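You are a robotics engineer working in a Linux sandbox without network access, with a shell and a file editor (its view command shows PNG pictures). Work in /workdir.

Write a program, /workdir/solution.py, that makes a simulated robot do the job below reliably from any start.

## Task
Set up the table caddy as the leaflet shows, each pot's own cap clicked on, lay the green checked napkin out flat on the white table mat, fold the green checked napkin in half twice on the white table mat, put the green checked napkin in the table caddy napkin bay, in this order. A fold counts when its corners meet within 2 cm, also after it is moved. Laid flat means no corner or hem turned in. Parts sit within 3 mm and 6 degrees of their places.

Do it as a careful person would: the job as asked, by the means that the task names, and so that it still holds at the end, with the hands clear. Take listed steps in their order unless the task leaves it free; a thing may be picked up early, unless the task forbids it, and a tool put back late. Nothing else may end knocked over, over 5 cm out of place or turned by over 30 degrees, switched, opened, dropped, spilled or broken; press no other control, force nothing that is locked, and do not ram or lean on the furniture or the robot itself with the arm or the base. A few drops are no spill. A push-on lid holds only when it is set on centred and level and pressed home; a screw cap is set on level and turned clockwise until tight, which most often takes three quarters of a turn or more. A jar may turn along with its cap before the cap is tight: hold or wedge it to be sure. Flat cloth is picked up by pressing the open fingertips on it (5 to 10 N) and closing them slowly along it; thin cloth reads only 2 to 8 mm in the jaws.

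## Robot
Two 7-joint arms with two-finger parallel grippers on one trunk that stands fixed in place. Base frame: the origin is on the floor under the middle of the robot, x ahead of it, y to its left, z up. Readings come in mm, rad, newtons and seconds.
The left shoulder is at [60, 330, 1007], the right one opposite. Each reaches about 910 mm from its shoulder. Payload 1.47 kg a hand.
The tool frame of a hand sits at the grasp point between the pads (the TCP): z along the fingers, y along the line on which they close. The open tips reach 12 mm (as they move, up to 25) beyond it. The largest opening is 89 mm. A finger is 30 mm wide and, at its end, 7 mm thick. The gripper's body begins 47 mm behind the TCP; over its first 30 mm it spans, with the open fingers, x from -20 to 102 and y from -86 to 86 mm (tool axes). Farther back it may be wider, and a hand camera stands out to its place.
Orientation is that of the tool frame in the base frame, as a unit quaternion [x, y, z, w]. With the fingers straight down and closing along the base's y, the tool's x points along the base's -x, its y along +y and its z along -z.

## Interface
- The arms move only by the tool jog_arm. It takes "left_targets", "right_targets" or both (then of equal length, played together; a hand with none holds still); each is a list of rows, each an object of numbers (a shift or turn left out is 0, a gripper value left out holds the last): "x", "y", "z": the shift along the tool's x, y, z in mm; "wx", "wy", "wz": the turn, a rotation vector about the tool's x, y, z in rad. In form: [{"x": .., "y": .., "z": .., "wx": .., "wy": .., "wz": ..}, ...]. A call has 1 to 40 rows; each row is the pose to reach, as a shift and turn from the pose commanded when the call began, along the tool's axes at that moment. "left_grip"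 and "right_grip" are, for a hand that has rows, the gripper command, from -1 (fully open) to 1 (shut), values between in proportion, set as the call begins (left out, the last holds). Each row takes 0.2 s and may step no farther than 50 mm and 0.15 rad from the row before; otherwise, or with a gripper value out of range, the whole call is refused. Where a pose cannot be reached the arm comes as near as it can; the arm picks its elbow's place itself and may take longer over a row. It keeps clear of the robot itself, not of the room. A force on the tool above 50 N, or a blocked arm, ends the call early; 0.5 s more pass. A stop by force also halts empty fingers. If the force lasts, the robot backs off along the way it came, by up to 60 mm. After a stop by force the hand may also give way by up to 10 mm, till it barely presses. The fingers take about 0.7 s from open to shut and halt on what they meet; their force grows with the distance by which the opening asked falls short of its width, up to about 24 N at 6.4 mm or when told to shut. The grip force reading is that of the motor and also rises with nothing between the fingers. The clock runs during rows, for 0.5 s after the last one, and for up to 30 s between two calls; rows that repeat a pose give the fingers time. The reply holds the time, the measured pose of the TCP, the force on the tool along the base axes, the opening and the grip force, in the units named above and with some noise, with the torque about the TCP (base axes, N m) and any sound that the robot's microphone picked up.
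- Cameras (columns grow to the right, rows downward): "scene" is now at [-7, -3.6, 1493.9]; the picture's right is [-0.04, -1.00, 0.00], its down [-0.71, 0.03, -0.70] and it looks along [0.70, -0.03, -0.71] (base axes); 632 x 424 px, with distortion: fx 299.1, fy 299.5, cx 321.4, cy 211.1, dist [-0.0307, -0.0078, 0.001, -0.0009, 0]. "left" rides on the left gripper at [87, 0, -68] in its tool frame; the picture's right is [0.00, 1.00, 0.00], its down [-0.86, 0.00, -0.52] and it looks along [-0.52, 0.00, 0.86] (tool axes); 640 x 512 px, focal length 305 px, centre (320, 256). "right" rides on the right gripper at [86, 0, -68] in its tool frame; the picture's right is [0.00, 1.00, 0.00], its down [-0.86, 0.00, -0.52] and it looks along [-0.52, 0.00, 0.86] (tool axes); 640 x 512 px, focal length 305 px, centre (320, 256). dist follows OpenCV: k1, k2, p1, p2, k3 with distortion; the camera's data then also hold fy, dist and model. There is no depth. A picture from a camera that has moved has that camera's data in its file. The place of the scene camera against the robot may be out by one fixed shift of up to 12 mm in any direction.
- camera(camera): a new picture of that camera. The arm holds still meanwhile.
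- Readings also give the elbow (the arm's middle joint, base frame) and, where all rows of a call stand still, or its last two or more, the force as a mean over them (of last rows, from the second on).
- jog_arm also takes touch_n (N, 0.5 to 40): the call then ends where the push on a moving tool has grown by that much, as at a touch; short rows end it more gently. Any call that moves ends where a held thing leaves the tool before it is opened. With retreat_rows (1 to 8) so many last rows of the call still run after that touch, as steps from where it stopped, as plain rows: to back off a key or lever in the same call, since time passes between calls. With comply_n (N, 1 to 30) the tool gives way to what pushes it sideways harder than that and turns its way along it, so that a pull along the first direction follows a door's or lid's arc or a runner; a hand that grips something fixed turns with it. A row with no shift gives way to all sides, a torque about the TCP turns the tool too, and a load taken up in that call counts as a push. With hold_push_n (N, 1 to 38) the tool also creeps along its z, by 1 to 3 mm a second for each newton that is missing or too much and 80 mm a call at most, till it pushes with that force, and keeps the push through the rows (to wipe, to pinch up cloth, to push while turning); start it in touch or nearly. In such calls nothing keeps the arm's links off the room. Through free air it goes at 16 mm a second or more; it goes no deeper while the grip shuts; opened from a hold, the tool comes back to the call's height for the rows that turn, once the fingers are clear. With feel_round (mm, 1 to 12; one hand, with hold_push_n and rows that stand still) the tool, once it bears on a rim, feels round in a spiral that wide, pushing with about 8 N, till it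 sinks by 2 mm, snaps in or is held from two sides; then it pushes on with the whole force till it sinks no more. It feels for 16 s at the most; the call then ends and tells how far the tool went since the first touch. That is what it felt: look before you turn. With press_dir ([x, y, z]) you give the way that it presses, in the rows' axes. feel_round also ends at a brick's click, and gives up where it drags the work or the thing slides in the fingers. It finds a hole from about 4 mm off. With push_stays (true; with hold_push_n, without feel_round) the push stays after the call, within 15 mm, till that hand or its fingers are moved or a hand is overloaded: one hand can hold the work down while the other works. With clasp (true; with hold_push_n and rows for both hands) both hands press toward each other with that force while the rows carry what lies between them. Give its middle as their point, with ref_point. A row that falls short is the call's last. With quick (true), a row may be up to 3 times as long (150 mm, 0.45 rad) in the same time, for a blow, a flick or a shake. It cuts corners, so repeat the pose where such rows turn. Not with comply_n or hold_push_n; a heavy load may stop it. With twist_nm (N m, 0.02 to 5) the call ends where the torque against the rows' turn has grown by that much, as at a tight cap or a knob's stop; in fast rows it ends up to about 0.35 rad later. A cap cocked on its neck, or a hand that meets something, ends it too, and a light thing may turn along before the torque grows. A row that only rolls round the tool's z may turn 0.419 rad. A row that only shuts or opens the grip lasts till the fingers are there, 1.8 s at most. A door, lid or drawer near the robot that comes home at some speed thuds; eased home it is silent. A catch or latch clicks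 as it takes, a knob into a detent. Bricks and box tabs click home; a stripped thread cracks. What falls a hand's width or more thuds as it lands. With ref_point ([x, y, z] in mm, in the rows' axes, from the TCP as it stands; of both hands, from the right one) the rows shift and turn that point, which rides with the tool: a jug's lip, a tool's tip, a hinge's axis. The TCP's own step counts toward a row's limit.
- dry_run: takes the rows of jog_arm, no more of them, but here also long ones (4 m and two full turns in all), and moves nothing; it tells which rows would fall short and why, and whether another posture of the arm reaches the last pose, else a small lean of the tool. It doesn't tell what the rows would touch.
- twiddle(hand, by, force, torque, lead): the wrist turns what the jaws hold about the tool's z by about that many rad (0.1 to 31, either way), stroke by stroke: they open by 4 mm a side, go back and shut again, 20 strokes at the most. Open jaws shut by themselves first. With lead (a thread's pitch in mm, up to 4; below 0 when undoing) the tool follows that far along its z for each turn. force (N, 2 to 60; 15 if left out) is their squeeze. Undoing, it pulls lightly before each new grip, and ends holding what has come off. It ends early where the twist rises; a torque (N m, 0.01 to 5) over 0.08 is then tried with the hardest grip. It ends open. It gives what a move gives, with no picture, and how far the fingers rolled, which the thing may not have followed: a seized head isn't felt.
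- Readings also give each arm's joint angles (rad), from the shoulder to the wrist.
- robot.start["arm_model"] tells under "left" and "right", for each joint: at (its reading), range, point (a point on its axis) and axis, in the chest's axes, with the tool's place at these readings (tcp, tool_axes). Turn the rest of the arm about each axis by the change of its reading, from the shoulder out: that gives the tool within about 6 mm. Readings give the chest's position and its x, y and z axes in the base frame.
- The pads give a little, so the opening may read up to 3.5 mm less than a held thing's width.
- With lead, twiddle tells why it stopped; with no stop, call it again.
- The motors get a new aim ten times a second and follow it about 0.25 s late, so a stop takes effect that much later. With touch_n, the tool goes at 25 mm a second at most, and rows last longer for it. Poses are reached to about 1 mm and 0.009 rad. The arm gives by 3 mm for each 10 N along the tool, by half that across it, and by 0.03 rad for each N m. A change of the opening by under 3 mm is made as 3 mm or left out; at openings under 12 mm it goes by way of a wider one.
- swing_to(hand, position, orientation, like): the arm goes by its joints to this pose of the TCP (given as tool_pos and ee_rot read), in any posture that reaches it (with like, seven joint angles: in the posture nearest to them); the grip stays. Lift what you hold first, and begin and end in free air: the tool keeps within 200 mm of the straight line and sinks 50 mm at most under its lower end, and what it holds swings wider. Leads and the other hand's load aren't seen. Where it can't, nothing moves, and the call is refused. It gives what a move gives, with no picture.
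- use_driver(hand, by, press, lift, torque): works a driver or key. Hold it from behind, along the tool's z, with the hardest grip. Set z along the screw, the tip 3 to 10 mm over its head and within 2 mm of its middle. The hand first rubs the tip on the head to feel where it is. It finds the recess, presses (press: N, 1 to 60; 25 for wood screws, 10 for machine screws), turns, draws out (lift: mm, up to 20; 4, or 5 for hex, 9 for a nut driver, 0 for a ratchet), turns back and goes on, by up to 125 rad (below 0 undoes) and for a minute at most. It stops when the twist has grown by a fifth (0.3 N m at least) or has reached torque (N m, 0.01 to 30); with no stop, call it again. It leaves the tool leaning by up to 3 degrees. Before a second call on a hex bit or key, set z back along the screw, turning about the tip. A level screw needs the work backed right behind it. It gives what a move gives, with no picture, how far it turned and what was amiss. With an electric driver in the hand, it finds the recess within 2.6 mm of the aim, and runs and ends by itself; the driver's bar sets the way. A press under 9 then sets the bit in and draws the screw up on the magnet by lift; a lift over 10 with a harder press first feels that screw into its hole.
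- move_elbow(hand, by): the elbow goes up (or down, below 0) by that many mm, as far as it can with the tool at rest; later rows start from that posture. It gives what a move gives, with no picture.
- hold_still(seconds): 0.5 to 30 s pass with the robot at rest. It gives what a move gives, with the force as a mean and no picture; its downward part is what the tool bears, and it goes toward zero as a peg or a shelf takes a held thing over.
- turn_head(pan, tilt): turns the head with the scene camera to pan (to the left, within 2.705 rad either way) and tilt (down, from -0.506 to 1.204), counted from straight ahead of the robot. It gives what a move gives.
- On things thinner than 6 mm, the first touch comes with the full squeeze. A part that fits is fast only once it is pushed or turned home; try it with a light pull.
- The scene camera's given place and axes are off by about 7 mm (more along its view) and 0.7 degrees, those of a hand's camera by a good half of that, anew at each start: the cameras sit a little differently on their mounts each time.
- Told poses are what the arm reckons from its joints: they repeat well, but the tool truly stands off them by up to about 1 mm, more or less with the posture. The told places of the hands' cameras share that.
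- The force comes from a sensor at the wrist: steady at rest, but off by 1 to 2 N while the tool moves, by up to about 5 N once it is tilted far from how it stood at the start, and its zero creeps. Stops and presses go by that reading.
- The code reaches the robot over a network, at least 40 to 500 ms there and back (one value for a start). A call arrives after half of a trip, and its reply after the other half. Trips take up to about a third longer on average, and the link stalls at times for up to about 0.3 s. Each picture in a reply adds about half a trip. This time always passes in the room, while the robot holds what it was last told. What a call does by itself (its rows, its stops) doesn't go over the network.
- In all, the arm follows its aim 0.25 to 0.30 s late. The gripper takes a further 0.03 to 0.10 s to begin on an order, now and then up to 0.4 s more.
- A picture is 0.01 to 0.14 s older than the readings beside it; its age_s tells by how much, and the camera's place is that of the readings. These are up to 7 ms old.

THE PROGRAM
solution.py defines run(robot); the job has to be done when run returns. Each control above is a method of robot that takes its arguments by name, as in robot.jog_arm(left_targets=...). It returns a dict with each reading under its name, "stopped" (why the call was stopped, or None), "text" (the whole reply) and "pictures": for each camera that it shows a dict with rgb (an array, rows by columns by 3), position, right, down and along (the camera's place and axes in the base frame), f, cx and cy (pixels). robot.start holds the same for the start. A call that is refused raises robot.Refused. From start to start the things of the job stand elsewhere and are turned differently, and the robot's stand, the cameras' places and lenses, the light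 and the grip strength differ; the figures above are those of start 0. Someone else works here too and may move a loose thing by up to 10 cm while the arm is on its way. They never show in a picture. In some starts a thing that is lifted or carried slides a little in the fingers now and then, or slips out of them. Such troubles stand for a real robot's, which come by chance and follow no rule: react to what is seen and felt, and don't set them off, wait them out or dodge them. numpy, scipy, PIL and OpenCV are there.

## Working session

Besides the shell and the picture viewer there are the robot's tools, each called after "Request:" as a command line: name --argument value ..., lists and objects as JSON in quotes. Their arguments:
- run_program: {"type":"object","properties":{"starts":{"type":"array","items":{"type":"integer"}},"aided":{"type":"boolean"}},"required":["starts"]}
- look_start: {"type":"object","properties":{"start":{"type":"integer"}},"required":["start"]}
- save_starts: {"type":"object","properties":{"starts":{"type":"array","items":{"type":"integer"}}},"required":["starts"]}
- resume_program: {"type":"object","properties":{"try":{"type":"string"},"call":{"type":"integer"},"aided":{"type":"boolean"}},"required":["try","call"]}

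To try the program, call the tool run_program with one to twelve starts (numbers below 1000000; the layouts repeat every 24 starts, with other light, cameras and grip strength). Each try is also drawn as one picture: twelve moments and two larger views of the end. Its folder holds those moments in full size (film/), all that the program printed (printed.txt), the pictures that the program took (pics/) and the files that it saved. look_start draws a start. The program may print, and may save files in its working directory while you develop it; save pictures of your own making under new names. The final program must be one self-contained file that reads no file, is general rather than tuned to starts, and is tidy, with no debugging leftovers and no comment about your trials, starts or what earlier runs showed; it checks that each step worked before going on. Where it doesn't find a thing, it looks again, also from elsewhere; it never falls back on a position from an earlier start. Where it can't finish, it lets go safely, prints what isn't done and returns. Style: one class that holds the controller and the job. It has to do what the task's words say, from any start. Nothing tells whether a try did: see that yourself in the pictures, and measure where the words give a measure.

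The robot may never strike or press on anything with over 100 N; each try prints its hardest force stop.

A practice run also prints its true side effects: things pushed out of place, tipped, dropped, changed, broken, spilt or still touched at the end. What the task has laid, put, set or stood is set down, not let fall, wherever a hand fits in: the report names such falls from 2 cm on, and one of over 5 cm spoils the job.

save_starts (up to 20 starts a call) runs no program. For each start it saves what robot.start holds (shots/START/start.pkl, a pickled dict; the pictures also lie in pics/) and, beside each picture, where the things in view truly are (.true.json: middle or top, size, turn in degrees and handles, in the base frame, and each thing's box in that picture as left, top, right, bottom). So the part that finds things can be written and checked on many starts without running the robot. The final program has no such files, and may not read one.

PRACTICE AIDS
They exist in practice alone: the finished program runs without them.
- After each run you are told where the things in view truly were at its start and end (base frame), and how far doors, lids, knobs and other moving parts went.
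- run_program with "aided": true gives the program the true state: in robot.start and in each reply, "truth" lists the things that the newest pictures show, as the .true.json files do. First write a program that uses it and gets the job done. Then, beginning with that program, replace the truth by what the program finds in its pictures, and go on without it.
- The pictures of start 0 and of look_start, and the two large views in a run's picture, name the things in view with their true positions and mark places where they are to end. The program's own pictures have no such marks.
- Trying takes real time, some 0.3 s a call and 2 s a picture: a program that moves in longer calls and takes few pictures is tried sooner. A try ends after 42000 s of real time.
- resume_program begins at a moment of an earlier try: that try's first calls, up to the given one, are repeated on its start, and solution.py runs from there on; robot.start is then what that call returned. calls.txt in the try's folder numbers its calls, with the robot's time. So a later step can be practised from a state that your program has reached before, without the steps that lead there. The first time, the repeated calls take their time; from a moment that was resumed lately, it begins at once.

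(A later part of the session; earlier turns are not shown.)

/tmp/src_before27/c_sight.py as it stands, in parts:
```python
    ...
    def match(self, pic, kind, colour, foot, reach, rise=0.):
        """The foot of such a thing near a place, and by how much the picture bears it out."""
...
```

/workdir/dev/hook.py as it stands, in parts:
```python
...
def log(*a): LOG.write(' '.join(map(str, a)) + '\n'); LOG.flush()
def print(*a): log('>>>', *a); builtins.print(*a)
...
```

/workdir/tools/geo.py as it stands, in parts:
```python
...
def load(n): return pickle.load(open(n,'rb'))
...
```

Request:
run_program --starts '[48,49,50,51,52,53,54,55,56,57,58,59]' --aided true

```text
start 48: the program ran to its end; ended at 204 s after 84 calls; force stops 0; side effects: none; picture: runs/029_start48/film.png
truly, at the start (base frame, mm): wooden table caddy middle [688.0, -230.0, 756.0], turned -96.0 degrees; salt cellar middle [579.0, -414.0, 778.0], turned 173.0 degrees; pepper pot middle [648.0, -422.0, 778.0], turned 173.0 degrees; toothpick pot middle [718.0, -430.0, 778.0], turned 173.0 degrees; white pot cap middle [640.0, -492.0, 755.0], turned 173.0 degrees; red pot cap middle [709.0, -500.0, 755.0], turned 173.0 degrees; green pot cap middle [570.0, -484.0, 755.0], turned 173.0 degrees; green checked napkin middle [688.0, 350.0, 759.0], its own corners [[692.0, 364.0, 741.0], [604.0, 409.0, 741.0], [657.0, 300.0, 741.0], [834.0, 322.0, 741.0]], 25% lying open; white table mat top [735.0, 79.0, 740.0], turned -90.0 degrees; table caddy napkin bay top [721.0, -233.0, 746.0], turned -96.0 degrees
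truly, at the end (base frame, mm): wooden table caddy middle [688.0, -230.0, 756.0], turned -96.0 degrees; pepper pot middle [648.0, -422.0, 778.0], turned 173.0 degrees; toothpick pot middle [718.0, -430.0, 778.0], turned 173.0 degrees; white pot cap middle [640.0, -492.0, 755.0], turned 173.0 degrees; red pot cap middle [709.0, -500.0, 755.0], turned 173.0 degrees; green checked napkin middle [701.0, 48.0, 741.0], its own corners [[542.0, -31.0, 741.0], [533.0, -32.0, 742.0], [861.0, -33.0, 742.0], [867.0, -30.0, 741.0]], 51% lying open; white table mat top [735.0, 79.0, 740.0], turned -90.0 degrees
CRASH  the other arm); the commanded pose is now the measured one

start 49: the program ran to its end; ended at 217 s after 84 calls; force stops 0; side effects: none; picture: runs/029_start49/film.png
truly, at the start (base frame, mm): wooden table caddy middle [696.0, -240.0, 756.0], turned -78.0 degrees; salt cellar middle [605.0, -418.0, 778.0], turned 180.0 degrees; pepper pot middle [675.0, -418.0, 778.0], turned 180.0 degrees; toothpick pot middle [745.0, -418.0, 778.0], turned 180.0 degrees; white pot cap middle [675.0, -488.0, 755.0], turned 180.0 degrees; red pot cap middle [745.0, -488.0, 755.0], turned 180.0 degrees; green pot cap middle [605.0, -488.0, 755.0], turned 180.0 degrees; green checked napkin middle [688.0, 350.0, 759.0], its own corners [[692.0, 364.0, 741.0], [604.0, 409.0, 741.0], [657.0, 300.0, 741.0], [834.0, 322.0, 741.0]], 25% lying open; white table mat top [735.0, 79.0, 740.0], turned -90.0 degrees; table caddy napkin bay top [728.0, -233.0, 746.0], turned -78.0 degrees
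truly, at the end (base frame, mm): wooden table caddy middle [696.0, -240.0, 756.0], turned -78.0 degrees; pepper pot middle [675.0, -418.0, 778.0], turned 180.0 degrees; toothpick pot middle [745.0, -418.0, 778.0], turned 180.0 degrees; white pot cap middle [675.0, -488.0, 755.0], turned 180.0 degrees; red pot cap middle [745.0, -488.0, 755.0], turned 180.0 degrees; green checked napkin middle [703.0, 46.0, 742.0], its own corners [[540.0, -26.0, 741.0], [537.0, -33.0, 742.0], [865.0, -35.0, 741.0], [866.0, -33.0, 741.0]], 49% lying open; white table mat top [735.0, 79.0, 740.0], turned -90.0 degrees; table caddy napkin bay top [728.0, -233.0, 746.0], turned -78.0 degrees
CRASH  the other arm); the commanded pose is now the measured one

start 50: the program ran to its end; ended at 183 s after 84 calls; force stops 0; side effects: none; picture: runs/029_start50/film.png
truly, at the start (base frame, mm): wooden table caddy middle [729.0, -226.0, 756.0], turned -98.0 degrees; salt cellar middle [620.0, -430.0, 778.0], turned -173.0 degrees; pepper pot middle [689.0, -422.0, 778.0], turned -173.0 degrees; toothpick pot middle [759.0, -414.0, 778.0], turned -173.0 degrees; white pot cap middle [697.0, -491.0, 755.0], turned -173.0 degrees; red pot cap middle [767.0, -483.0, 755.0], turned -173.0 degrees; green pot cap middle [628.0, -499.0, 755.0], turned -173.0 degrees; green checked napkin middle [688.0, 350.0, 759.0], its own corners [[692.0, 364.0, 741.0], [604.0, 409.0, 741.0], [657.0, 300.0, 741.0], [834.0, 322.0, 741.0]], 25% lying open; white table mat top [735.0, 79.0, 740.0], turned -90.0 degrees; table caddy napkin bay top [762.0, -231.0, 746.0], turned -98.0 degrees
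truly, at the end (base frame, mm): wooden table caddy middle [729.0, -226.0, 756.0], turned -98.0 degrees; salt cellar middle [620.0, -430.0, 778.0], turned -173.0 degrees; pepper pot middle [689.0, -422.0, 778.0], turned -173.0 degrees; toothpick pot middle [759.0, -414.0, 778.0], turned -173.0 degrees; white pot cap middle [697.0, -491.0, 755.0], turned -173.0 degrees; red pot cap middle [767.0, -483.0, 755.0], turned -173.0 degrees; green pot cap middle [628.0, -499.0, 755.0], turned -173.0 degrees; green checked napkin middle [703.0, 50.0, 741.0], its own corners [[542.0, -26.0, 741.0], [533.0, -31.0, 743.0], [865.0, -30.0, 745.0], [870.0, -29.0, 741.0]], 52% lying open; white table mat top [735.0, 79.0, 740.0], turned -90.0 degrees
CRASH  the other arm); the commanded pose is now the measured one

start 51: the program ran to its end; ended at 375 s after 176 calls; force stops 0; side effects: none; picture: runs/029_start51/film.png
truly, at the start (base frame, mm): wooden table caddy middle [700.0, -219.0, 756.0], turned -100.0 degrees; salt cellar middle [574.0, -427.0, 778.0], turned -173.0 degrees; pepper pot middle [644.0, -418.0, 778.0], turned -173.0 degrees; toothpick pot middle [713.0, -410.0, 778.0], turned -173.0 degrees; white pot cap middle [652.0, -488.0, 755.0], turned -173.0 degrees; red pot cap middle [722.0, -479.0, 755.0], turned -173.0 degrees; green pot cap middle [583.0, -496.0, 755.0], turned -173.0 degrees; green checked napkin middle [688.0, 351.0, 759.0], its own corners [[692.0, 364.0, 741.0], [603.0, 409.0, 741.0], [656.0, 300.0, 741.0], [834.0, 322.0, 741.0]], 25% lying open; white table mat top [735.0, 79.0, 740.0], turned -90.0 degrees; table caddy napkin bay top [733.0, -225.0, 746.0], turned -100.0 degrees; little grey board middle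 [648.0, -453.0, 744.0], turned -83.0 degrees
truly, at the end (base frame, mm): wooden table caddy middle [700.0, -219.0, 756.0], turned -100.0 degrees; salt cellar middle [574.0, -427.0, 778.0], turned -173.0 degrees; pepper pot middle [644.0, -418.0, 778.0], turned -173.0 degrees; toothpick pot middle [713.0, -410.0, 778.0], turned -173.0 degrees; white pot cap middle [652.0, -488.0, 755.0], turned -173.0 degrees; red pot cap middle [722.0, -479.0, 755.0], turned -173.0 degrees; green pot cap middle [583.0, -496.0, 755.0], turned -173.0 degrees; green checked napkin middle [730.0, -222.0, 748.0], its own corners [[662.0, -138.0, 747.0], [670.0, -127.0, 747.0], [671.0, -130.0, 748.0], [669.0, -131.0, 748.0]], 27% lying open; white table mat top [735.0, 79.0, 740.0], turned -90.0 degrees; table caddy napkin bay top [733.0, -225.0, 746.0], turned -100.0 degrees; little grey board middle [648.0, -453.0, 744.0], turned -83.0 degrees

start 52: the program ran to its end; ended at 187 s after 85 calls; force stops 0; side effects: none; picture: runs/029_start52/film.png
truly, at the start (base frame, mm): wooden table caddy middle [713.0, -215.0, 756.0], turned -83.0 degrees; salt cellar middle [606.0, -400.0, 778.0], turned 166.0 degrees; pepper pot middle [673.0, -417.0, 778.0], turned 166.0 degrees; toothpick pot middle [741.0, -434.0, 778.0], turned 166.0 degrees; white pot cap middle [656.0, -485.0, 755.0], turned 166.0 degrees; red pot cap middle [724.0, -502.0, 755.0], turned 166.0 degrees; green pot cap middle [589.0, -468.0, 755.0], turned 166.0 degrees; green checked napkin middle [688.0, 350.0, 759.0], its own corners [[692.0, 364.0, 741.0], [604.0, 409.0, 741.0], [657.0, 300.0, 741.0], [834.0, 322.0, 741.0]], 25% lying open; white table mat top [735.0, 79.0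, 740.0], turned -90.0 degrees; table caddy napkin bay top [746.0, -210.0, 746.0], turned -83.0 degrees
truly, at the end (base frame, mm): wooden table caddy middle [713.0, -215.0, 756.0], turned -83.0 degrees; salt cellar middle [606.0, -400.0, 778.0], turned 166.0 degrees; pepper pot middle [673.0, -417.0, 778.0], turned 166.0 degrees; toothpick pot middle [741.0, -434.0, 778.0], turned 166.0 degrees; white pot cap middle [656.0, -485.0, 755.0], turned 166.0 degrees; red pot cap middle [724.0, -502.0, 755.0], turned 166.0 degrees; green pot cap middle [589.0, -468.0, 755.0], turned 166.0 degrees; green checked napkin middle [736.0, 73.0, 741.0], its own corners [[587.0, -108.0, 741.0], [866.0, -40.0, 747.0], [886.0, 251.0, 741.0], [551.0, 221.0, 741.0]], 98% lying open; white table mat top [735.0, 79.0, 740.0], turned -90.0 degrees; table caddy napkin bay top [746.0, -210.0, 746.0], turned -83.0 degrees; table caddy leaflet middle [1021.0, -103.0, 873.0], turned -100.0 degrees
Trouble: the napkin does not lie as it should
Trouble: the napkin does not lie as it should
CRASH     raise RuntimeError('giving up')
RuntimeError: giving up

start 53: the program ran to its end; ended at 200 s after 84 calls; force stops 0; side effects: none; picture: runs/029_start53/film.png
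truly, at the start (base frame, mm): wooden table caddy middle [733.0, -249.0, 756.0], turned -90.0 degrees; salt cellar middle [605.0, -418.0, 778.0], turned 180.0 degrees; pepper pot middle [675.0, -418.0, 778.0], turned 180.0 degrees; toothpick pot middle [745.0, -418.0, 778.0], turned 180.0 degrees; white pot cap middle [675.0, -488.0, 755.0], turned -180.0 degrees; red pot cap middle [745.0, -488.0, 755.0], turned -180.0 degrees; green pot cap middle [605.0, -488.0, 755.0], turned -180.0 degrees; green checked napkin middle [688.0, 351.0, 759.0], its own corners [[692.0, 364.0, 741.0], [603.0, 409.0, 741.0], [656.0, 300.0, 741.0], [834.0, 322.0, 741.0]], 25% lying open; white table mat top [735.0, 79.0, 740.0], turned -90.0 degrees; table caddy napkin bay top [766.0, -250.0, 746.0], turned -90.0 degrees; little grey board middle [675.0, -453.0, 744.0], turned -90.0 degrees
truly, at the end (base frame, mm): wooden table caddy middle [733.0, -249.0, 756.0], turned -90.0 degrees; salt cellar middle [605.0, -418.0, 778.0], turned 180.0 degrees; pepper pot middle [675.0, -418.0, 778.0], turned 180.0 degrees; toothpick pot middle [745.0, -418.0, 778.0], turned 180.0 degrees; white pot cap middle [675.0, -488.0, 755.0], turned -180.0 degrees; red pot cap middle [745.0, -488.0, 755.0], turned -180.0 degrees; green checked napkin middle [701.0, 48.0, 741.0], its own corners [[539.0, -25.0, 741.0], [534.0, -30.0, 746.0], [865.0, -31.0, 741.0], [867.0, -30.0, 741.0]], 50% lying open; white table mat top [735.0, 79.0, 740.0], turned -90.0 degrees; table caddy napkin bay top [766.0, -250.0, 746.0], turned -90.0 degrees
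CRASH  the other arm); the commanded pose is now the measured one

start 54: the program ran to its end; ended at 204 s after 85 calls; force stops 0; side effects: none; picture: runs/029_start54/film.png
truly, at the start (base frame, mm): wooden table caddy middle [692.0, -217.0, 756.0], turned -82.0 degrees; salt cellar middle [600.0, -424.0, 778.0], turned -178.0 degrees; pepper pot middle [670.0, -422.0, 778.0], turned -178.0 degrees; toothpick pot middle [740.0, -420.0, 778.0], turned -178.0 degrees; white pot cap middle [672.0, -492.0, 755.0], turned -178.0 degrees; red pot cap middle [742.0, -490.0, 755.0], turned -178.0 degrees; green pot cap middle [602.0, -494.0, 755.0], turned -178.0 degrees; green checked napkin middle [688.0, 350.0, 759.0], its own corners [[692.0, 364.0, 741.0], [604.0, 409.0, 741.0], [657.0, 300.0, 741.0], [834.0, 322.0, 741.0]], 25% lying open; white table mat top [735.0, 79.0, 740.0], turned -90.0 degrees; table caddy napkin bay top [725.0, -213.0, 746.0], turned -82.0 degrees
truly, at the end (base frame, mm): wooden table caddy middle [692.0, -217.0, 756.0], turned -82.0 degrees; salt cellar middle [600.0, -424.0, 778.0], turned -178.0 degrees; pepper pot middle [670.0, -422.0, 778.0], turned -178.0 degrees; toothpick pot middle [740.0, -420.0, 778.0], turned -178.0 degrees; white pot cap middle [672.0, -492.0, 755.0], turned -178.0 degrees; red pot cap middle [742.0, -490.0, 755.0], turned -178.0 degrees; green pot cap middle [602.0, -494.0, 755.0], turned -178.0 degrees; green checked napkin middle [721.0, 85.0, 741.0], its own corners [[551.0, -76.0, 741.0], [869.0, -69.0, 741.0], [889.0, 246.0, 741.0], [554.0, 250.0, 741.0]], 100% lying open; white table mat top [735.0, 79.0, 740.0], turned -90.0 degrees; table caddy napkin bay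 top [725.0, -213.0, 746.0], turned -82.0 degrees; table caddy leaflet middle [1018.0, -93.0, 873.0], turned -97.0 degrees
Trouble: the napkin does not lie as it should
Trouble: the napkin does not lie as it should
CRASH     raise RuntimeError('giving up')
RuntimeError: giving up

start 55: the program ran to its end; ended at 418 s after 176 calls; force stops 0; side effects: none; picture: runs/029_start55/film.png
truly, at the start (base frame, mm): wooden table caddy middle [702.0, -218.0, 756.0], turned -71.0 degrees; salt cellar middle [603.0, -422.0, 778.0], turned -176.0 degrees; pepper pot middle [673.0, -418.0, 778.0], turned -176.0 degrees; toothpick pot middle [743.0, -413.0, 778.0], turned -176.0 degrees; white pot cap middle [678.0, -487.0, 755.0], turned -176.0 degrees; red pot cap middle [748.0, -483.0, 755.0], turned -176.0 degrees; green pot cap middle [608.0, -492.0, 755.0], turned -176.0 degrees; green checked napkin middle [688.0, 350.0, 759.0], its own corners [[692.0, 364.0, 741.0], [604.0, 409.0, 741.0], [657.0, 300.0, 741.0], [834.0, 322.0, 741.0]], 25% lying open; white table mat top [735.0, 79.0, 740.0], turned -90.0 degrees; table caddy napkin bay top [733.0, -208.0, 746.0], turned -71.0 degrees; little grey board middle [675.0, -452.0, 744.0], turned -86.0 degrees
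truly, at the end (base frame, mm): wooden table caddy middle [702.0, -218.0, 756.0], turned -71.0 degrees; salt cellar middle [603.0, -422.0, 778.0], turned -176.0 degrees; pepper pot middle [673.0, -418.0, 778.0], turned -176.0 degrees; toothpick pot middle [743.0, -413.0, 778.0], turned -176.0 degrees; white pot cap middle [678.0, -487.0, 755.0], turned -176.0 degrees; red pot cap middle [748.0, -483.0, 755.0], turned -176.0 degrees; green pot cap middle [608.0, -492.0, 755.0], turned -176.0 degrees; green checked napkin middle [726.0, -201.0, 748.0], its own corners [[629.0, -157.0, 747.0], [625.0, -151.0, 747.0], [624.0, -151.0, 748.0], [630.0, -154.0, 750.0]], 27% lying open; white table mat top [735.0, 79.0, 740.0], turned -90.0 degrees; table caddy napkin bay top [733.0, -208.0, 746.0], turned -71.0 degrees; little grey board middle [675.0, -452.0, 744.0], turned -86.0 degrees; table caddy leaflet middle [1036.0, -120.0, 873.0], turned -98.0 degrees

start 56: the program ran to its end; ended at 188 s after 84 calls; force stops 0; side effects: none; picture: runs/029_start56/film.png
truly, at the start (base frame, mm): wooden table caddy middle [725.0, -229.0, 756.0], turned -82.0 degrees; salt cellar middle [621.0, -428.0, 778.0], turned -172.0 degrees; pepper pot middle [691.0, -419.0, 778.0], turned -172.0 degrees; toothpick pot middle [760.0, -409.0, 778.0], turned -172.0 degrees; white pot cap middle [700.0, -488.0, 755.0], turned -172.0 degrees; red pot cap middle [770.0, -478.0, 755.0], turned -172.0 degrees; green pot cap middle [631.0, -498.0, 755.0], turned -172.0 degrees; green checked napkin middle [688.0, 350.0, 759.0], its own corners [[692.0, 364.0, 741.0], [604.0, 409.0, 741.0], [657.0, 300.0, 741.0], [834.0, 322.0, 741.0]], 25% lying open; white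 table mat top [735.0, 79.0, 740.0], turned -90.0 degrees; table caddy napkin bay top [758.0, -224.0, 746.0], turned -82.0 degrees
truly, at the end (base frame, mm): wooden table caddy middle [725.0, -229.0, 756.0], turned -82.0 degrees; salt cellar middle [621.0, -428.0, 778.0], turned -172.0 degrees; pepper pot middle [691.0, -419.0, 778.0], turned -172.0 degrees; toothpick pot middle [760.0, -409.0, 778.0], turned -172.0 degrees; white pot cap middle [700.0, -488.0, 755.0], turned -172.0 degrees; red pot cap middle [770.0, -478.0, 755.0], turned -172.0 degrees; green pot cap middle [631.0, -498.0, 755.0], turned -172.0 degrees; green checked napkin middle [704.0, 45.0, 741.0], its own corners [[544.0, -32.0, 741.0], [534.0, -34.0, 744.0], [864.0, -36.0, 743.0], [871.0, -33.0, 742.0]], 51% lying open; white table mat top [735.0, 79.0, 740.0], turned -90.0 degrees; table caddy napkin bay top [758.0, -224.0, 746.0], turned -82.0 degrees
CRASH  the other arm); the commanded pose is now the measured one

start 57: the program ran to its end; ended at 201 s after 84 calls; force stops 0; side effects: none; picture: runs/029_start57/film.png
truly, at the start (base frame, mm): wooden table caddy middle [723.0, -243.0, 756.0], turned -93.0 degrees; salt cellar middle [581.0, -423.0, 778.0], turned 180.0 degrees; pepper pot middle [651.0, -423.0, 778.0], turned 180.0 degrees; toothpick pot middle [721.0, -423.0, 778.0], turned 180.0 degrees; white pot cap middle [650.0, -493.0, 755.0], turned 180.0 degrees; red pot cap middle [720.0, -493.0, 755.0], turned 180.0 degrees; green pot cap middle [580.0, -493.0, 755.0], turned 180.0 degrees; green checked napkin middle [688.0, 350.0, 759.0], its own corners [[692.0, 364.0, 741.0], [604.0, 409.0, 741.0], [657.0, 300.0, 741.0], [834.0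, 322.0, 741.0]], 25% lying open; white table mat top [735.0, 79.0, 740.0], turned -90.0 degrees; table caddy napkin bay top [756.0, -245.0, 746.0], turned -93.0 degrees
truly, at the end (base frame, mm): wooden table caddy middle [723.0, -243.0, 756.0], turned -93.0 degrees; pepper pot middle [651.0, -423.0, 778.0], turned 180.0 degrees; toothpick pot middle [721.0, -423.0, 778.0], turned 180.0 degrees; white pot cap middle [650.0, -493.0, 755.0], turned 180.0 degrees; red pot cap middle [720.0, -493.0, 755.0], turned 180.0 degrees; green checked napkin middle [703.0, 48.0, 741.0], its own corners [[542.0, -28.0, 742.0], [538.0, -33.0, 745.0], [865.0, -32.0, 741.0], [868.0, -31.0, 741.0]], 50% lying open; white table mat top [735.0, 79.0, 740.0], turned -90.0 degrees; table caddy napkin bay top [756.0, -245.0, 746.0], turned -93.0 degrees
CRASH  the other arm); the commanded pose is now the measured one

start 58: the program ran to its end; ended at 221 s after 108 calls; force stops 0; side effects: none; picture: runs/029_start58/film.png
truly, at the start (base frame, mm): wooden table caddy middle [707.0, -222.0, 756.0], turned -91.0 degrees; salt cellar middle [612.0, -418.0, 778.0], turned 177.0 degrees; pepper pot middle [682.0, -421.0, 778.0], turned 177.0 degrees; toothpick pot middle [752.0, -425.0, 778.0], turned 177.0 degrees; white pot cap middle [679.0, -491.0, 755.0], turned 177.0 degrees; red pot cap middle [749.0, -495.0, 755.0], turned 177.0 degrees; green pot cap middle [609.0, -488.0, 755.0], turned 177.0 degrees; green checked napkin middle [688.0, 350.0, 759.0], its own corners [[692.0, 364.0, 741.0], [604.0, 409.0, 741.0], [657.0, 300.0, 741.0], [834.0, 322.0, 741.0]], 25% lying open; white table mat top [735.0, 79.0, 740.0], turned -90.0 degrees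; table caddy napkin bay top [740.0, -222.0, 746.0], turned -91.0 degrees
truly, at the end (base frame, mm): wooden table caddy middle [707.0, -222.0, 756.0], turned -91.0 degrees; salt cellar middle [612.0, -418.0, 778.0], turned 177.0 degrees; pepper pot middle [682.0, -421.0, 778.0], turned 177.0 degrees; toothpick pot middle [752.0, -425.0, 778.0], turned 177.0 degrees; white pot cap middle [679.0, -491.0, 755.0], turned 177.0 degrees; red pot cap middle [749.0, -495.0, 755.0], turned 177.0 degrees; green pot cap middle [609.0, -488.0, 755.0], turned 177.0 degrees; green checked napkin middle [717.0, 78.0, 741.0], its own corners [[551.0, -86.0, 741.0], [869.0, -75.0, 741.0], [886.0, 241.0, 741.0], [550.0, 244.0, 741.0]], 99% lying open; white table mat top [735.0, 79.0, 740.0], turned -90.0 degrees; table caddy napkin bay top [740.0, -222.0, 746.0], turned -91.0 degrees; table caddy leaflet middle [1034.0, -133.0, 873.0], turned -93.0 degrees
Trouble: the napkin is not in the fingers
Trouble: the napkin does not lie as it should
Trouble: the napkin does not lie as it should
CRASH     raise RuntimeError('giving up')
RuntimeError: giving up

start 59: the program ran to its end; ended at 369 s after 150 calls; force stops 0; side effects: none; picture: runs/029_start59/film.png
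truly, at the start (base frame, mm): wooden table caddy middle [711.0, -233.0, 756.0], turned -84.0 degrees; salt cellar middle [590.0, -408.0, 778.0], turned 171.0 degrees; pepper pot middle [659.0, -419.0, 778.0], turned 171.0 degrees; toothpick pot middle [728.0, -429.0, 778.0], turned 171.0 degrees; white pot cap middle [649.0, -488.0, 755.0], turned 171.0 degrees; red pot cap middle [718.0, -498.0, 755.0], turned 171.0 degrees; green pot cap middle [579.0, -478.0, 755.0], turned 171.0 degrees; green checked napkin middle [688.0, 350.0, 759.0], its own corners [[692.0, 364.0, 741.0], [604.0, 409.0, 741.0], [657.0, 300.0, 741.0], [834.0, 322.0, 741.0]], 25% lying open; white table mat top [735.0, 79.0, 740.0], turned -90.0 degrees; table caddy napkin bay top [744.0, -229.0, 746.0], turned -84.0 degrees; little grey board middle [654.0, -453.0, 744.0], turned -99.0 degrees
truly, at the end (base frame, mm): wooden table caddy middle [711.0, -233.0, 756.0], turned -84.0 degrees; salt cellar middle [590.0, -408.0, 778.0], turned 171.0 degrees; pepper pot middle [659.0, -419.0, 778.0], turned 171.0 degrees; toothpick pot middle [728.0, -429.0, 778.0], turned 171.0 degrees; white pot cap middle [649.0, -488.0, 755.0], turned 171.0 degrees; green pot cap middle [579.0, -478.0, 755.0], turned 171.0 degrees; green checked napkin middle [664.0, 57.0, 755.0], its own corners [[717.0, -17.0, 741.0], [691.0, 22.0, 740.0], [713.0, 31.0, 741.0], [673.0, 5.0, 741.0]], 22% lying open; white table mat top [735.0, 79.0, 740.0], turned -90.0 degrees; table caddy napkin bay top [744.0, -229.0, 746.0], turned -84.0 degrees
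CRASH should')
RuntimeError: the napkin does not lie as it should
```

```bash
cd /workdir; python3 tools/story.py 29 | cut -c1-300; grep -B9 -m1 Traceback runs/029_start48/log.txt | cut -c1-260; tail -3 runs/029_start48/log.txt | cut -c1-400; for s in 49 50 53 56 57 51 55 59; do grep -A3 -m1 "napkin turned" runs/029_start$s/log.txt | tail -3 | cut -c1-220; done
```

```text
48 k393 s309 laid08=85 flat09=325 fold110=8
49 k396 s304 laid08=85 flat09=325 fold110=8
50 k409 s305 laid08=86 flat09=329 fold110=10
51 k378 s303 laid08=84 flat09=325 fold110=9 fold213=14 fold223=11 fold231=11 end40=14 DONE
52 k399 s306 laid08=85 flat09=309 [SHAPE #55] s287 laid11=87 flat12=287 [SHAPE #84]
53 k387 s302 laid08=84 flat09=324 fold110=9
54 k413 s303 laid08=86 flat09=309 [SHAPE #55] s290 laid11=86 flat12=316 [SHAPE #84]
55 k396 s307 laid08=84 flat09=326 fold110=10 fold213=19 fold223=13 fold231=13 end40=8 DONE
56 k403 s304 laid08=85 flat09=324 fold110=10
57 k385 s307 laid08=85 flat09=322 fold110=8
58 k401 [EMPTY #39 pinch] k402 s304 laid10=79 flat11=303 [SHAPE #78] s292 laid13=89 flat14=316 [SHAPE #107]
59 k400 s308 laid08=84 flat09=326 fold110=6 fold213=17 fold223=23 fold231=49
#78 t=191 move<look_down r[639,5,923,52,20,25] w=88.8 Fz=0.0 e=-279 ! right hand out of reach, approached as far as the arm can: row 3 (row 3: joint 7 at its end (1 is at the shoul
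   look p11_turned after #79
   napkin turned [[542.0, -31.0, 741.0], [533.0, -32.0, 742.0], [861.0, -33.0, 742.0], [867.0, -30.0, 741.0]] 0.51 747.0
   CORNERS [[[533, 129], [532, -35]], [[865, 129], [863, -32]]]
#80 t=194 move<hover l[633,265,867,40,0,0] w=0.0 Fz=-0.7 e=305 r[611,-2,883,-6,12,15] w=0.0 Fz=0.2 e=-195 ! right hand out of reach, approached as far as the arm can: row 8 (row 8: the arm is stretched; short by 3.0 mm
#81 t=196 shift<press_on l[633,264,826,40,0,0] w=0.0 Fz=-0.1 e=303
#82 t=199 shift<press_on r[611,-3,842,-6,12,15] w=0.0 Fz=0.6 e=-239
#83 t=200 shift<press_on l[633,263,818,40,0,0] w=0.0 Fz=-0.1 e=302 r[612,-2,836,-6,12,15] w=0.0 Fz=0.5 e=-239
#84 t=204 move<drag l[548,147,786,89,0,0] w=0.0 Fz=-0.2 e=259 r[534,-10,808,-84,1,2] w=0.0 Fz=0.0 e=-210 ! the left wrist leant on something, up to 52 N ! stopped in row 14 (right hand): the arm was blocked (forearm on the other arm); the commanded pose is now
Traceback (most recent call last):
RuntimeError: a move was stopped: stopped in row 14 (right hand): the arm was blocked (forearm on the other arm); the commanded pose is now the measured one

   CORNERS [[[532, 136], [535, -34]], [[869, 136], [867, -34]]]
#80 t=207 move<hover l[627,251,864,45,0,0] w=0.0 Fz=0.3 e=300 r[609,-6,874,-12,11,14] w=0.0 Fz=-0.1 e=-206 ! right hand out of reach, approached as far as the arm can: row 9 (row 9: the arm is stretched; short by 4.0 mm
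#81 t=210 shift<press_on l[627,252,823,45,0,0] w=0.0 Fz=0.1 e=298
   CORNERS [[[535, 134], [532, -33]], [[870, 133], [869, -30]]]
#80 t=174 move<hover l[634,267,866,40,0,0] w=0.0 Fz=-0.2 e=305 r[611,-3,878,-6,12,15] w=0.0 Fz=0.3 e=-190 ! right hand out of reach, approached as far as the arm can: row 8 (row 8: the arm is stretched; short by 3.0 mm
#81 t=176 shift<press_on l[634,266,826,40,0,0] w=0.0 Fz=-0.1 e=303
   CORNERS [[[530, 140], [530, -32]], [[866, 137], [864, -33]]]
#80 t=190 move<hover l[626,254,863,45,0,0] w=0.0 Fz=-0.2 e=302 r[606,-3,878,-12,11,14] w=0.0 Fz=0.4 e=-191 ! right hand out of reach, approached as far as the arm can: row 9 (row 9: the arm is stretched; short by 4.0 mm
#81 t=193 shift<press_on l[626,253,824,45,0,0] w=0.0 Fz=-0.2 e=300
   CORNERS [[[534, 125], [535, -33]], [[868, 125], [866, -36]]]
#80 t=179 move<hover l[634,263,868,40,0,0] w=0.0 Fz=0.1 e=304 r[614,-4,882,-3,12,15] w=0.0 Fz=-0.7 e=-196 ! right hand out of reach, approached as far as the arm can: row 8 (row 8: the arm is stretched; short by 5.0 mm
#81 t=181 shift<press_on l[634,262,827,40,0,0] w=0.0 Fz=0.3 e=303
   CORNERS [[[534, 138], [538, -32]], [[871, 137], [870, -33]]]
#80 t=192 move<hover l[633,268,868,40,0,0] w=0.0 Fz=-0.4 e=306 r[615,-3,880,-4,12,15] w=0.0 Fz=-0.1 e=-196 ! right hand out of reach, approached as far as the arm can: row 8 (row 8: the arm is stretched; short by 4.0 mm
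#81 t=194 shift<press_on l[633,268,828,40,0,0] w=0.0 Fz=-0.8 e=304
   CORNERS [[[534, 133], [533, -27]], [[869, 133], [865, -28]]]
#80 t=190 move<hover l[575,112,756,90,0,0] w=0.0 Fz=0.3 e=239 r[576,-6,755,-90,0,0] w=0.0 Fz=0.7 e=-82
#81 t=191 shift<press_on l[575,112,742,90,0,0] w=0.0 Fz=0.6 e=236
   CORNERS [[[534, 150], [533, -9]], [[866, 147], [865, -14]]]
#80 t=210 move<hover l[576,128,755,90,0,0] w=0.0 Fz=-0.2 e=244 r[574,13,756,-90,0,0] w=0.0 Fz=0.1 e=-94
#81 t=212 shift<press_on l[576,128,742,90,0,0] w=0.0 Fz=0.7 e=241
   CORNERS [[[528, 131], [532, -31]], [[864, 130], [865, -29]]]
#80 t=207 move<hover l[570,109,755,90,0,0] w=0.0 Fz=0.0 e=238 r[572,-7,756,-90,0,0] w=0.0 Fz=-0.8 e=-81
#81 t=209 shift<press_on l[571,109,742,90,0,0] w=0.0 Fz=1.0 e=235
```

```bash
cd /workdir && sed -n '/^#5[3-9] /,/^#79 /p' runs/029_start48/log.txt | grep '^#' | cut -c1-330 | awk 'NR<=3 || NR>=12'; python3 - <<'E'
import pickle,glob,numpy as np
for d in ('029_start48','029_start51','028_start22'):
    for f in sorted(glob.glob(f'/workdir/runs/{d}/p*.pkl'))[:34]:
        D=pickle.load(open(f,'rb'))
        if 'read' in D and any(t in f for t in ('kite','mid','laid','flat','fold1','turned')): print(d[-2:],f.split('/')[-1][4:-4],D['read']['right_joint angles'])
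E
```

```text
#53 t=124 shift<rise l[857,219,819,14,43,11] w=0.0 Fz=-0.2 e=232 r[858,-48,819,14,43,11] w=0.0 Fz=0.5 e=-234
#54 t=126 swing<park l[680,390,900,0,0,0] w=0.0 Fz=-0.2 e=347
#55 t=129 move<look_down r[682,51,1006,45,22,22] w=88.5 Fz=0.5 e=-277
#65 t=158 move<carry_cloth l[586,239,750,90,30,0] w=2.4 Fz=-0.3 e=262 r[587,-48,750,90,30,0] w=2.1 Fz=0.4 e=-225
#66 t=161 move<fold_once l[618,238,900,90,0,0] w=30.3 Fz=-0.2 e=256 r[617,-48,901,90,0,0] w=30.0 Fz=0.2 e=-259
#67 t=164 swing<park l[680,390,901,0,0,0] w=30.3 Fz=0.0 e=349
#68 t=166 move<look_down r[623,52,1007,45,22,22] w=88.5 Fz=0.5 e=-269
#70 t=171 move<hover l[655,233,754,90,0,0] w=0.0 Fz=-0.1 e=267 r[657,-38,763,90,0,30] w=0.0 Fz=0.2 e=-316
#71 t=172 shift<press_on l[655,233,743,90,0,0] w=0.0 Fz=0.5 e=266
#72 t=174 shift<press_on r[657,-38,750,90,0,30] w=0.0 Fz=1.9 e=-315
#73 t=175 shift<press_on l[657,232,742,90,1,0] w=0.0 Fz=6.8 e=265 r[658,-38,749,90,0,30] w=0.0 Fz=5.0 e=-315
#74 t=181 move<drag l[833,50,751,0,35,0] w=0.0 Fz=6.0 e=216 r[563,50,752,0,40,0] w=0.0 Fz=9.4 e=-118
#75 t=183 shift<rise l[831,49,818,0,35,0] w=0.0 Fz=-0.4 e=222 r[561,52,817,0,40,0] w=0.0 Fz=-0.1 e=-142
#76 t=186 move<turn_strip l[750,225,832,62,14,19] w=0.0 Fz=-0.4 e=230 r[623,-5,834,60,17,28] w=0.0 Fz=0.3 e=-340 ! right hand out of reach, approached as far as the arm can: row 9 (row 9: joint 7 at its end (1 is at the shoul
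#77 t=190 swing<park l[680,390,900,0,0,0] w=0.0 Fz=-0.2 e=350
#78 t=191 move<look_down r[639,5,923,52,20,25] w=88.8 Fz=0.0 e=-279 ! right hand out of reach, approached as far as the arm can: row 3 (row 3: joint 7 at its end (1 is at the shoul
#80 t=194 move<hover l[633,265,867,40,0,0] w=0.0 Fz=-0.7 e=305 r[611,-2,883,-6,12,15] w=0.0 Fz=0.2 e=-195 ! right hand out of reach, approached as far as the arm can: row 8 (row 8: the arm is stretched; short by 3.0 mm
#81 t=196 shift<press_on l[633,264,826,40,0,0] w=0.0 Fz=-0.1 e=303
#82 t=199 shift<press_on r[611,-3,842,-6,12,15] w=0.0 Fz=0.6 e=-239
#83 t=200 shift<press_on l[633,263,818,40,0,0] w=0.0 Fz=-0.1 e=302 r[612,-2,836,-6,12,15] w=0.0 Fz=0.5 e=-239
#84 t=204 move<drag l[548,147,786,89,0,0] w=0.0 Fz=-0.2 e=259 r[534,-10,808,-84,1,2] w=0.0 Fz=0.0 e=-210 ! the left wrist leant on something, up to 52 N ! stopped in row 14 (right hand): the arm was blocked (forearm on the other arm); the commanded pose is now the 
48 kite [0.372, 0.4, 0.267, 1.567, -0.005, 0.654, -0.192]
48 mid [0.26, 0.469, 0.351, 1.478, -0.04, 0.691, -0.23]
48 laid [0.271, 0.3, 0.344, 1.7, 0.009, 0.654, -0.213]
48 flat [0.162, 0.513, 0.459, 1.44, -0.122, 0.709, -0.208]
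48 fold1 [0.386, 0.298, 0.206, 1.702, 0.084, 0.625, -0.274]
48 turned [0.002, 1.368, 1.838, 0.958, 1.541, -1.354, -3.065]
51 kite [0.382, 0.408, 0.253, 1.557, 0.003, 0.656, -0.199]
51 mid [0.262, 0.475, 0.351, 1.47, -0.044, 0.695, -0.23]
51 laid [0.264, 0.295, 0.353, 1.723, 0.021, 0.611, -0.227]
51 flat [0.18, 0.525, 0.452, 1.412, -0.127, 0.728, -0.187]
51 fold1 [0.387, 0.316, 0.208, 1.677, 0.086, 0.637, -0.269]
51 turned [1.208, 0.497, -0.902, 1.585, 0.778, 0.822, -0.74]
22 kite [0.363, 0.41, 0.278, 1.557, -0.019, 0.653, -0.18]
22 mid [0.155, 0.497, 0.485, 1.464, -0.136, 0.705, -0.182]
22 laid [0.209, 0.302, 0.41, 1.705, -0.016, 0.653, -0.199]
22 flat [0.119, 0.52, 0.517, 1.445, -0.168, 0.709, -0.178]
22 fold1 [0.297, 0.307, 0.302, 1.7, 0.044, 0.618, -0.248]
22 turned [1.175, 0.456, -0.848, 1.616, 0.74, 0.787, -0.735]
```

```bash
cd /workdir && python3 tools/multi.py 29_52_54_58_48 7 0.72 490,930,-140,340 'mid$' laid flat; for s in 52 54 48; do sed -n '/napkin laid/,/napkin flat/p' runs/029_start$s/log.txt | head -9 | cut -c1-200 | grep -v "press_on\|park\|look_down"; done
```

```text
   napkin laid [[497.0, -45.0, 685.0], [762.0, -46.0, 741.0], [781.0, 266.0, 741.0], [500.0, 275.0, 691.0]] 0.85 747.0
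#48 t=115 move<hover l[753,240,766,14,46,11] w=0.0 Fz=-0.1 e=170 r[750,-22,767,14,46,12] w=0.0 Fz=-0.1 e=-169
#52 t=122 move<drag l[860,220,752,14,46,12] w=0.0 Fz=5.8 e=217 r[860,-42,752,14,46,11] w=0.0 Fz=4.9 e=-224
#53 t=123 shift<rise l[860,220,820,14,45,12] w=0.0 Fz=-0.2 e=226 r[859,-43,818,14,45,11] w=0.0 Fz=0.1 e=-230
   napkin laid [[496.0, -50.0, 687.0], [763.0, -50.0, 741.0], [783.0, 260.0, 746.0], [500.0, 270.0, 693.0]] 0.86 747.0
#48 t=121 move<hover l[756,234,766,14,46,11] w=0.0 Fz=0.5 e=163 r[754,-24,767,15,46,12] w=0.0 Fz=-0.1 e=-170
#52 t=129 move<drag l[863,216,752,14,47,11] w=0.0 Fz=5.9 e=214 r[861,-42,752,14,47,12] w=0.0 Fz=5.2 e=-222
#53 t=130 shift<rise l[862,216,820,14,46,11] w=0.0 Fz=0.3 e=223 r[861,-44,819,14,46,12] w=0.0 Fz=0.0 e=-228
   napkin laid [[494.0, -51.0, 685.0], [776.0, -70.0, 741.0], [782.0, 259.0, 743.0], [498.0, 272.0, 688.0]] 0.85 746.0
#48 t=116 move<hover l[756,230,767,14,44,11] w=0.0 Fz=-0.1 e=178 r[749,-36,765,14,43,11] w=0.0 Fz=0.5 e=-183
#52 t=123 move<drag l[858,218,752,14,44,11] w=0.0 Fz=5.5 e=224 r[858,-47,752,14,44,11] w=0.0 Fz=6.3 e=-228
#53 t=124 shift<rise l[857,219,819,14,43,11] w=0.0 Fz=-0.2 e=232 r[858,-48,819,14,43,11] w=0.0 Fz=0.5 e=-234
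```

View /workdir/view/a.png

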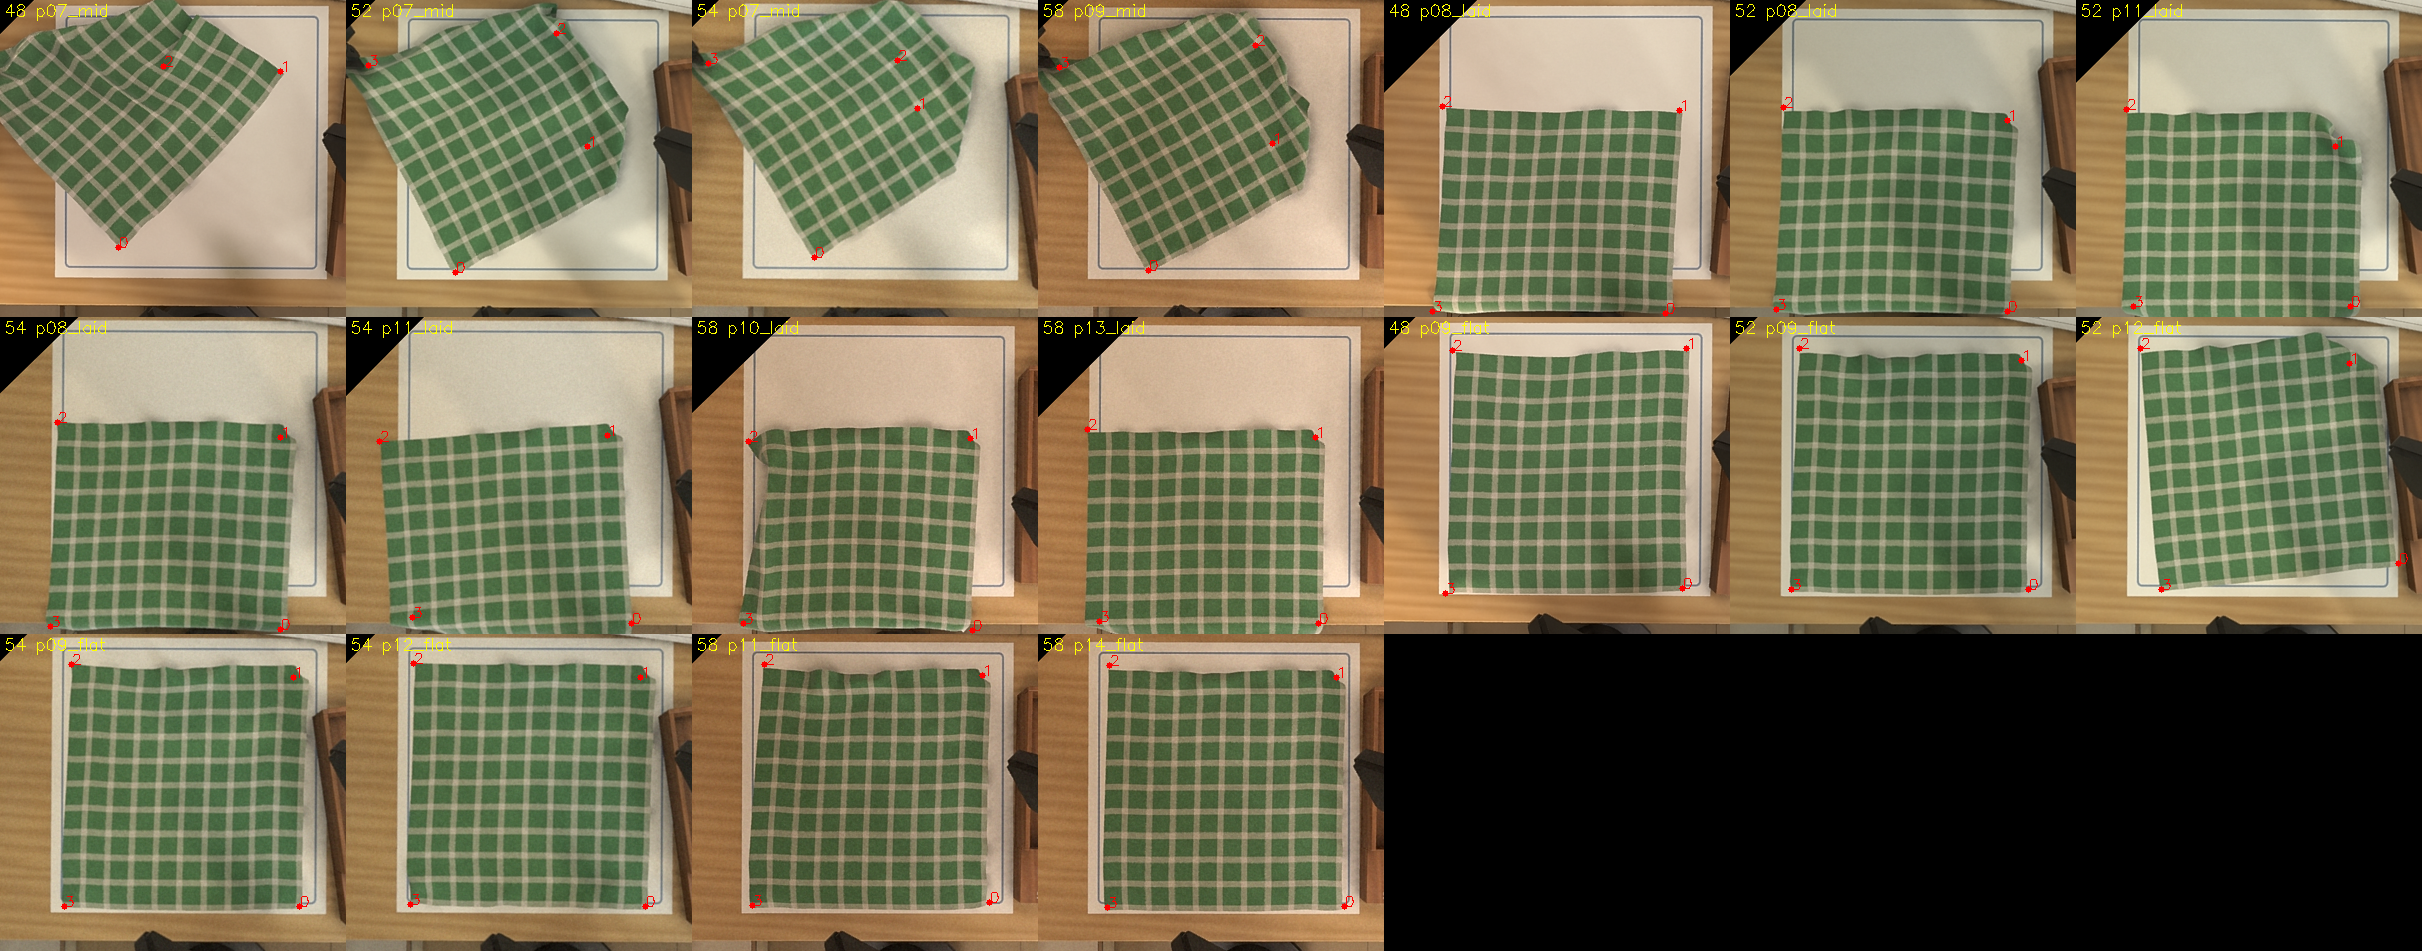

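```bash
cd /workdir && python3 tools/multi.py 29 12 0.45 500,930,-130,300 'kite$' 'mid$'; grep -h "STRETCH 420" runs/029_start{48,49,50,51,52,53,54,55,56,57,58,59}/log.txt | awk '{printf "%s ",$3}'; echo;  for s in 12 13 14 15 17 18 19 20 21 22; do grep -h -m1 "STRETCH 420" runs/028_start$s/log.txt; done | awk '{printf "%s ",$3}'
```

```text
392 385 403 359 308 377 328 396 326 389 327 308 374 
379 367 352 363 342 340 337 382 374 318 
```

View /workdir/view/a.png

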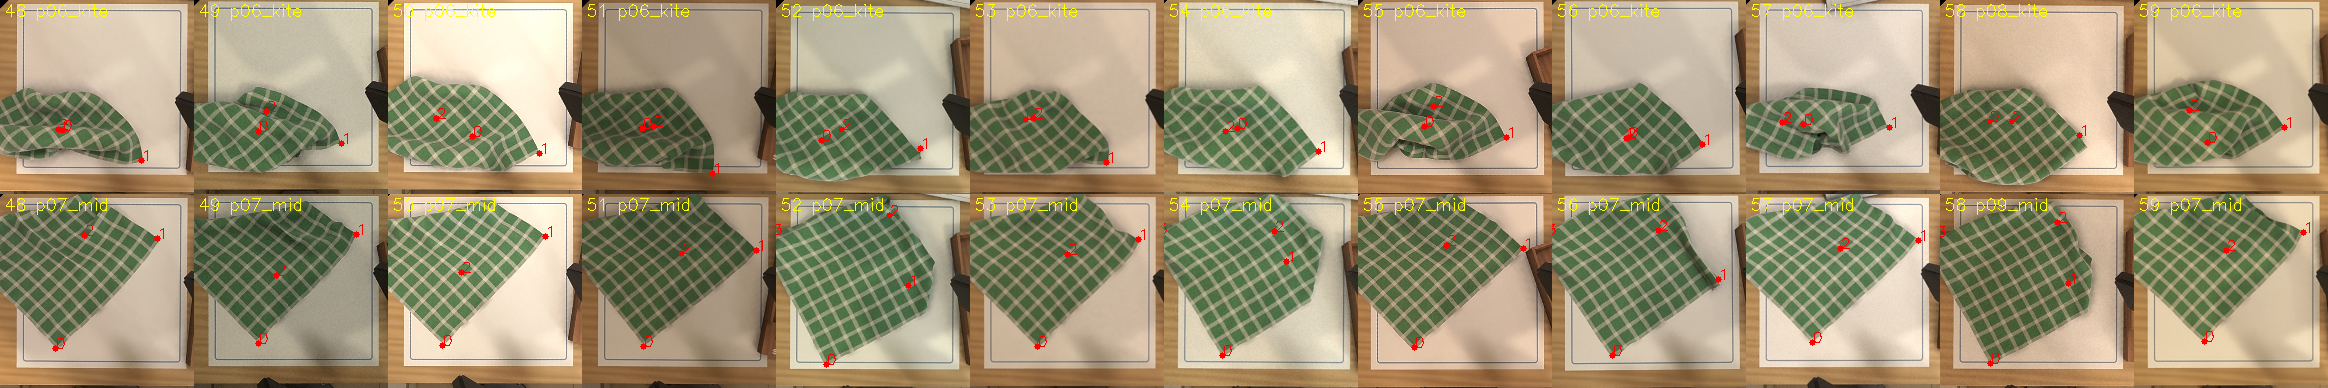

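```bash
cd /workdir && python3 tools/multi.py 29_52_54_56_58 5 2.2 540,700,-90,70 'kite'; python3 - <<'E'
import glob,re,ast,numpy as np
rows=[]
for r in (23,24,25,26,28,29):
  for d in sorted(glob.glob(f'/workdir/runs/0{r}_*')):
    S=[]
    for l in open(d+'/log.txt'):
        if 'shift<stretch' in l:
            a=[np.array(list(map(int,x.split(',')))) for x in re.findall(r'[lr]\[(-?\d+,-?\d+)',l)]; S.append(np.linalg.norm(a[0]-a[1]))
        m=re.match(r'\s+napkin (flat|mid) (\[\[.*\]\]) (\S+) (\S+)',l)
        if m and m[1]=='flat':
            K=np.array(ast.literal_eval(m[2])); sides=[np.linalg.norm(K[i]-K[(i+1)%4]) for i in range(4)]
            if len(S)==2: rows.append((S[0],f'{S[0]:.0f}:{min(sides):.0f}'+(f'({r})' if min(sides)<320 else '')))
            elif len(S)>2: rows.append((S[0],f'{S[0]:.0f}:retry({r})'))
            break
print(' '.join(x for _,x in sorted(rows)))
E
```

```text
286:324 302:retry(28) 308:309(29) 311:324 314:325 318:327 320:271(23) 327:324 327:retry(29) 328:309(29) 329:328 331:323 332:retry(26) 335:325 337:313(24) 337:retry(28) 339:325 340:retry(28) 341:311(26) 342:retry(28) 343:300(23) 344:313(25) 348:308(25) 348:retry(28) 351:324 352:325 354:327 355:327 359:325 359:326 361:266(23) 363:319(25) 363:322 363:265(23) 367:326 367:321 369:327 369:326 371:265(23) 371:321 372:322 373:323 373:326 374:271(23) 374:323 374:326 377:324 378:325 378:325 380:324 382:327 383:320 383:325 383:327 385:264(23) 385:324 385:325 385:325 387:290(23) 389:322 390:287(23) 390:327 391:325 392:325 396:326 403:329 407:326
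```

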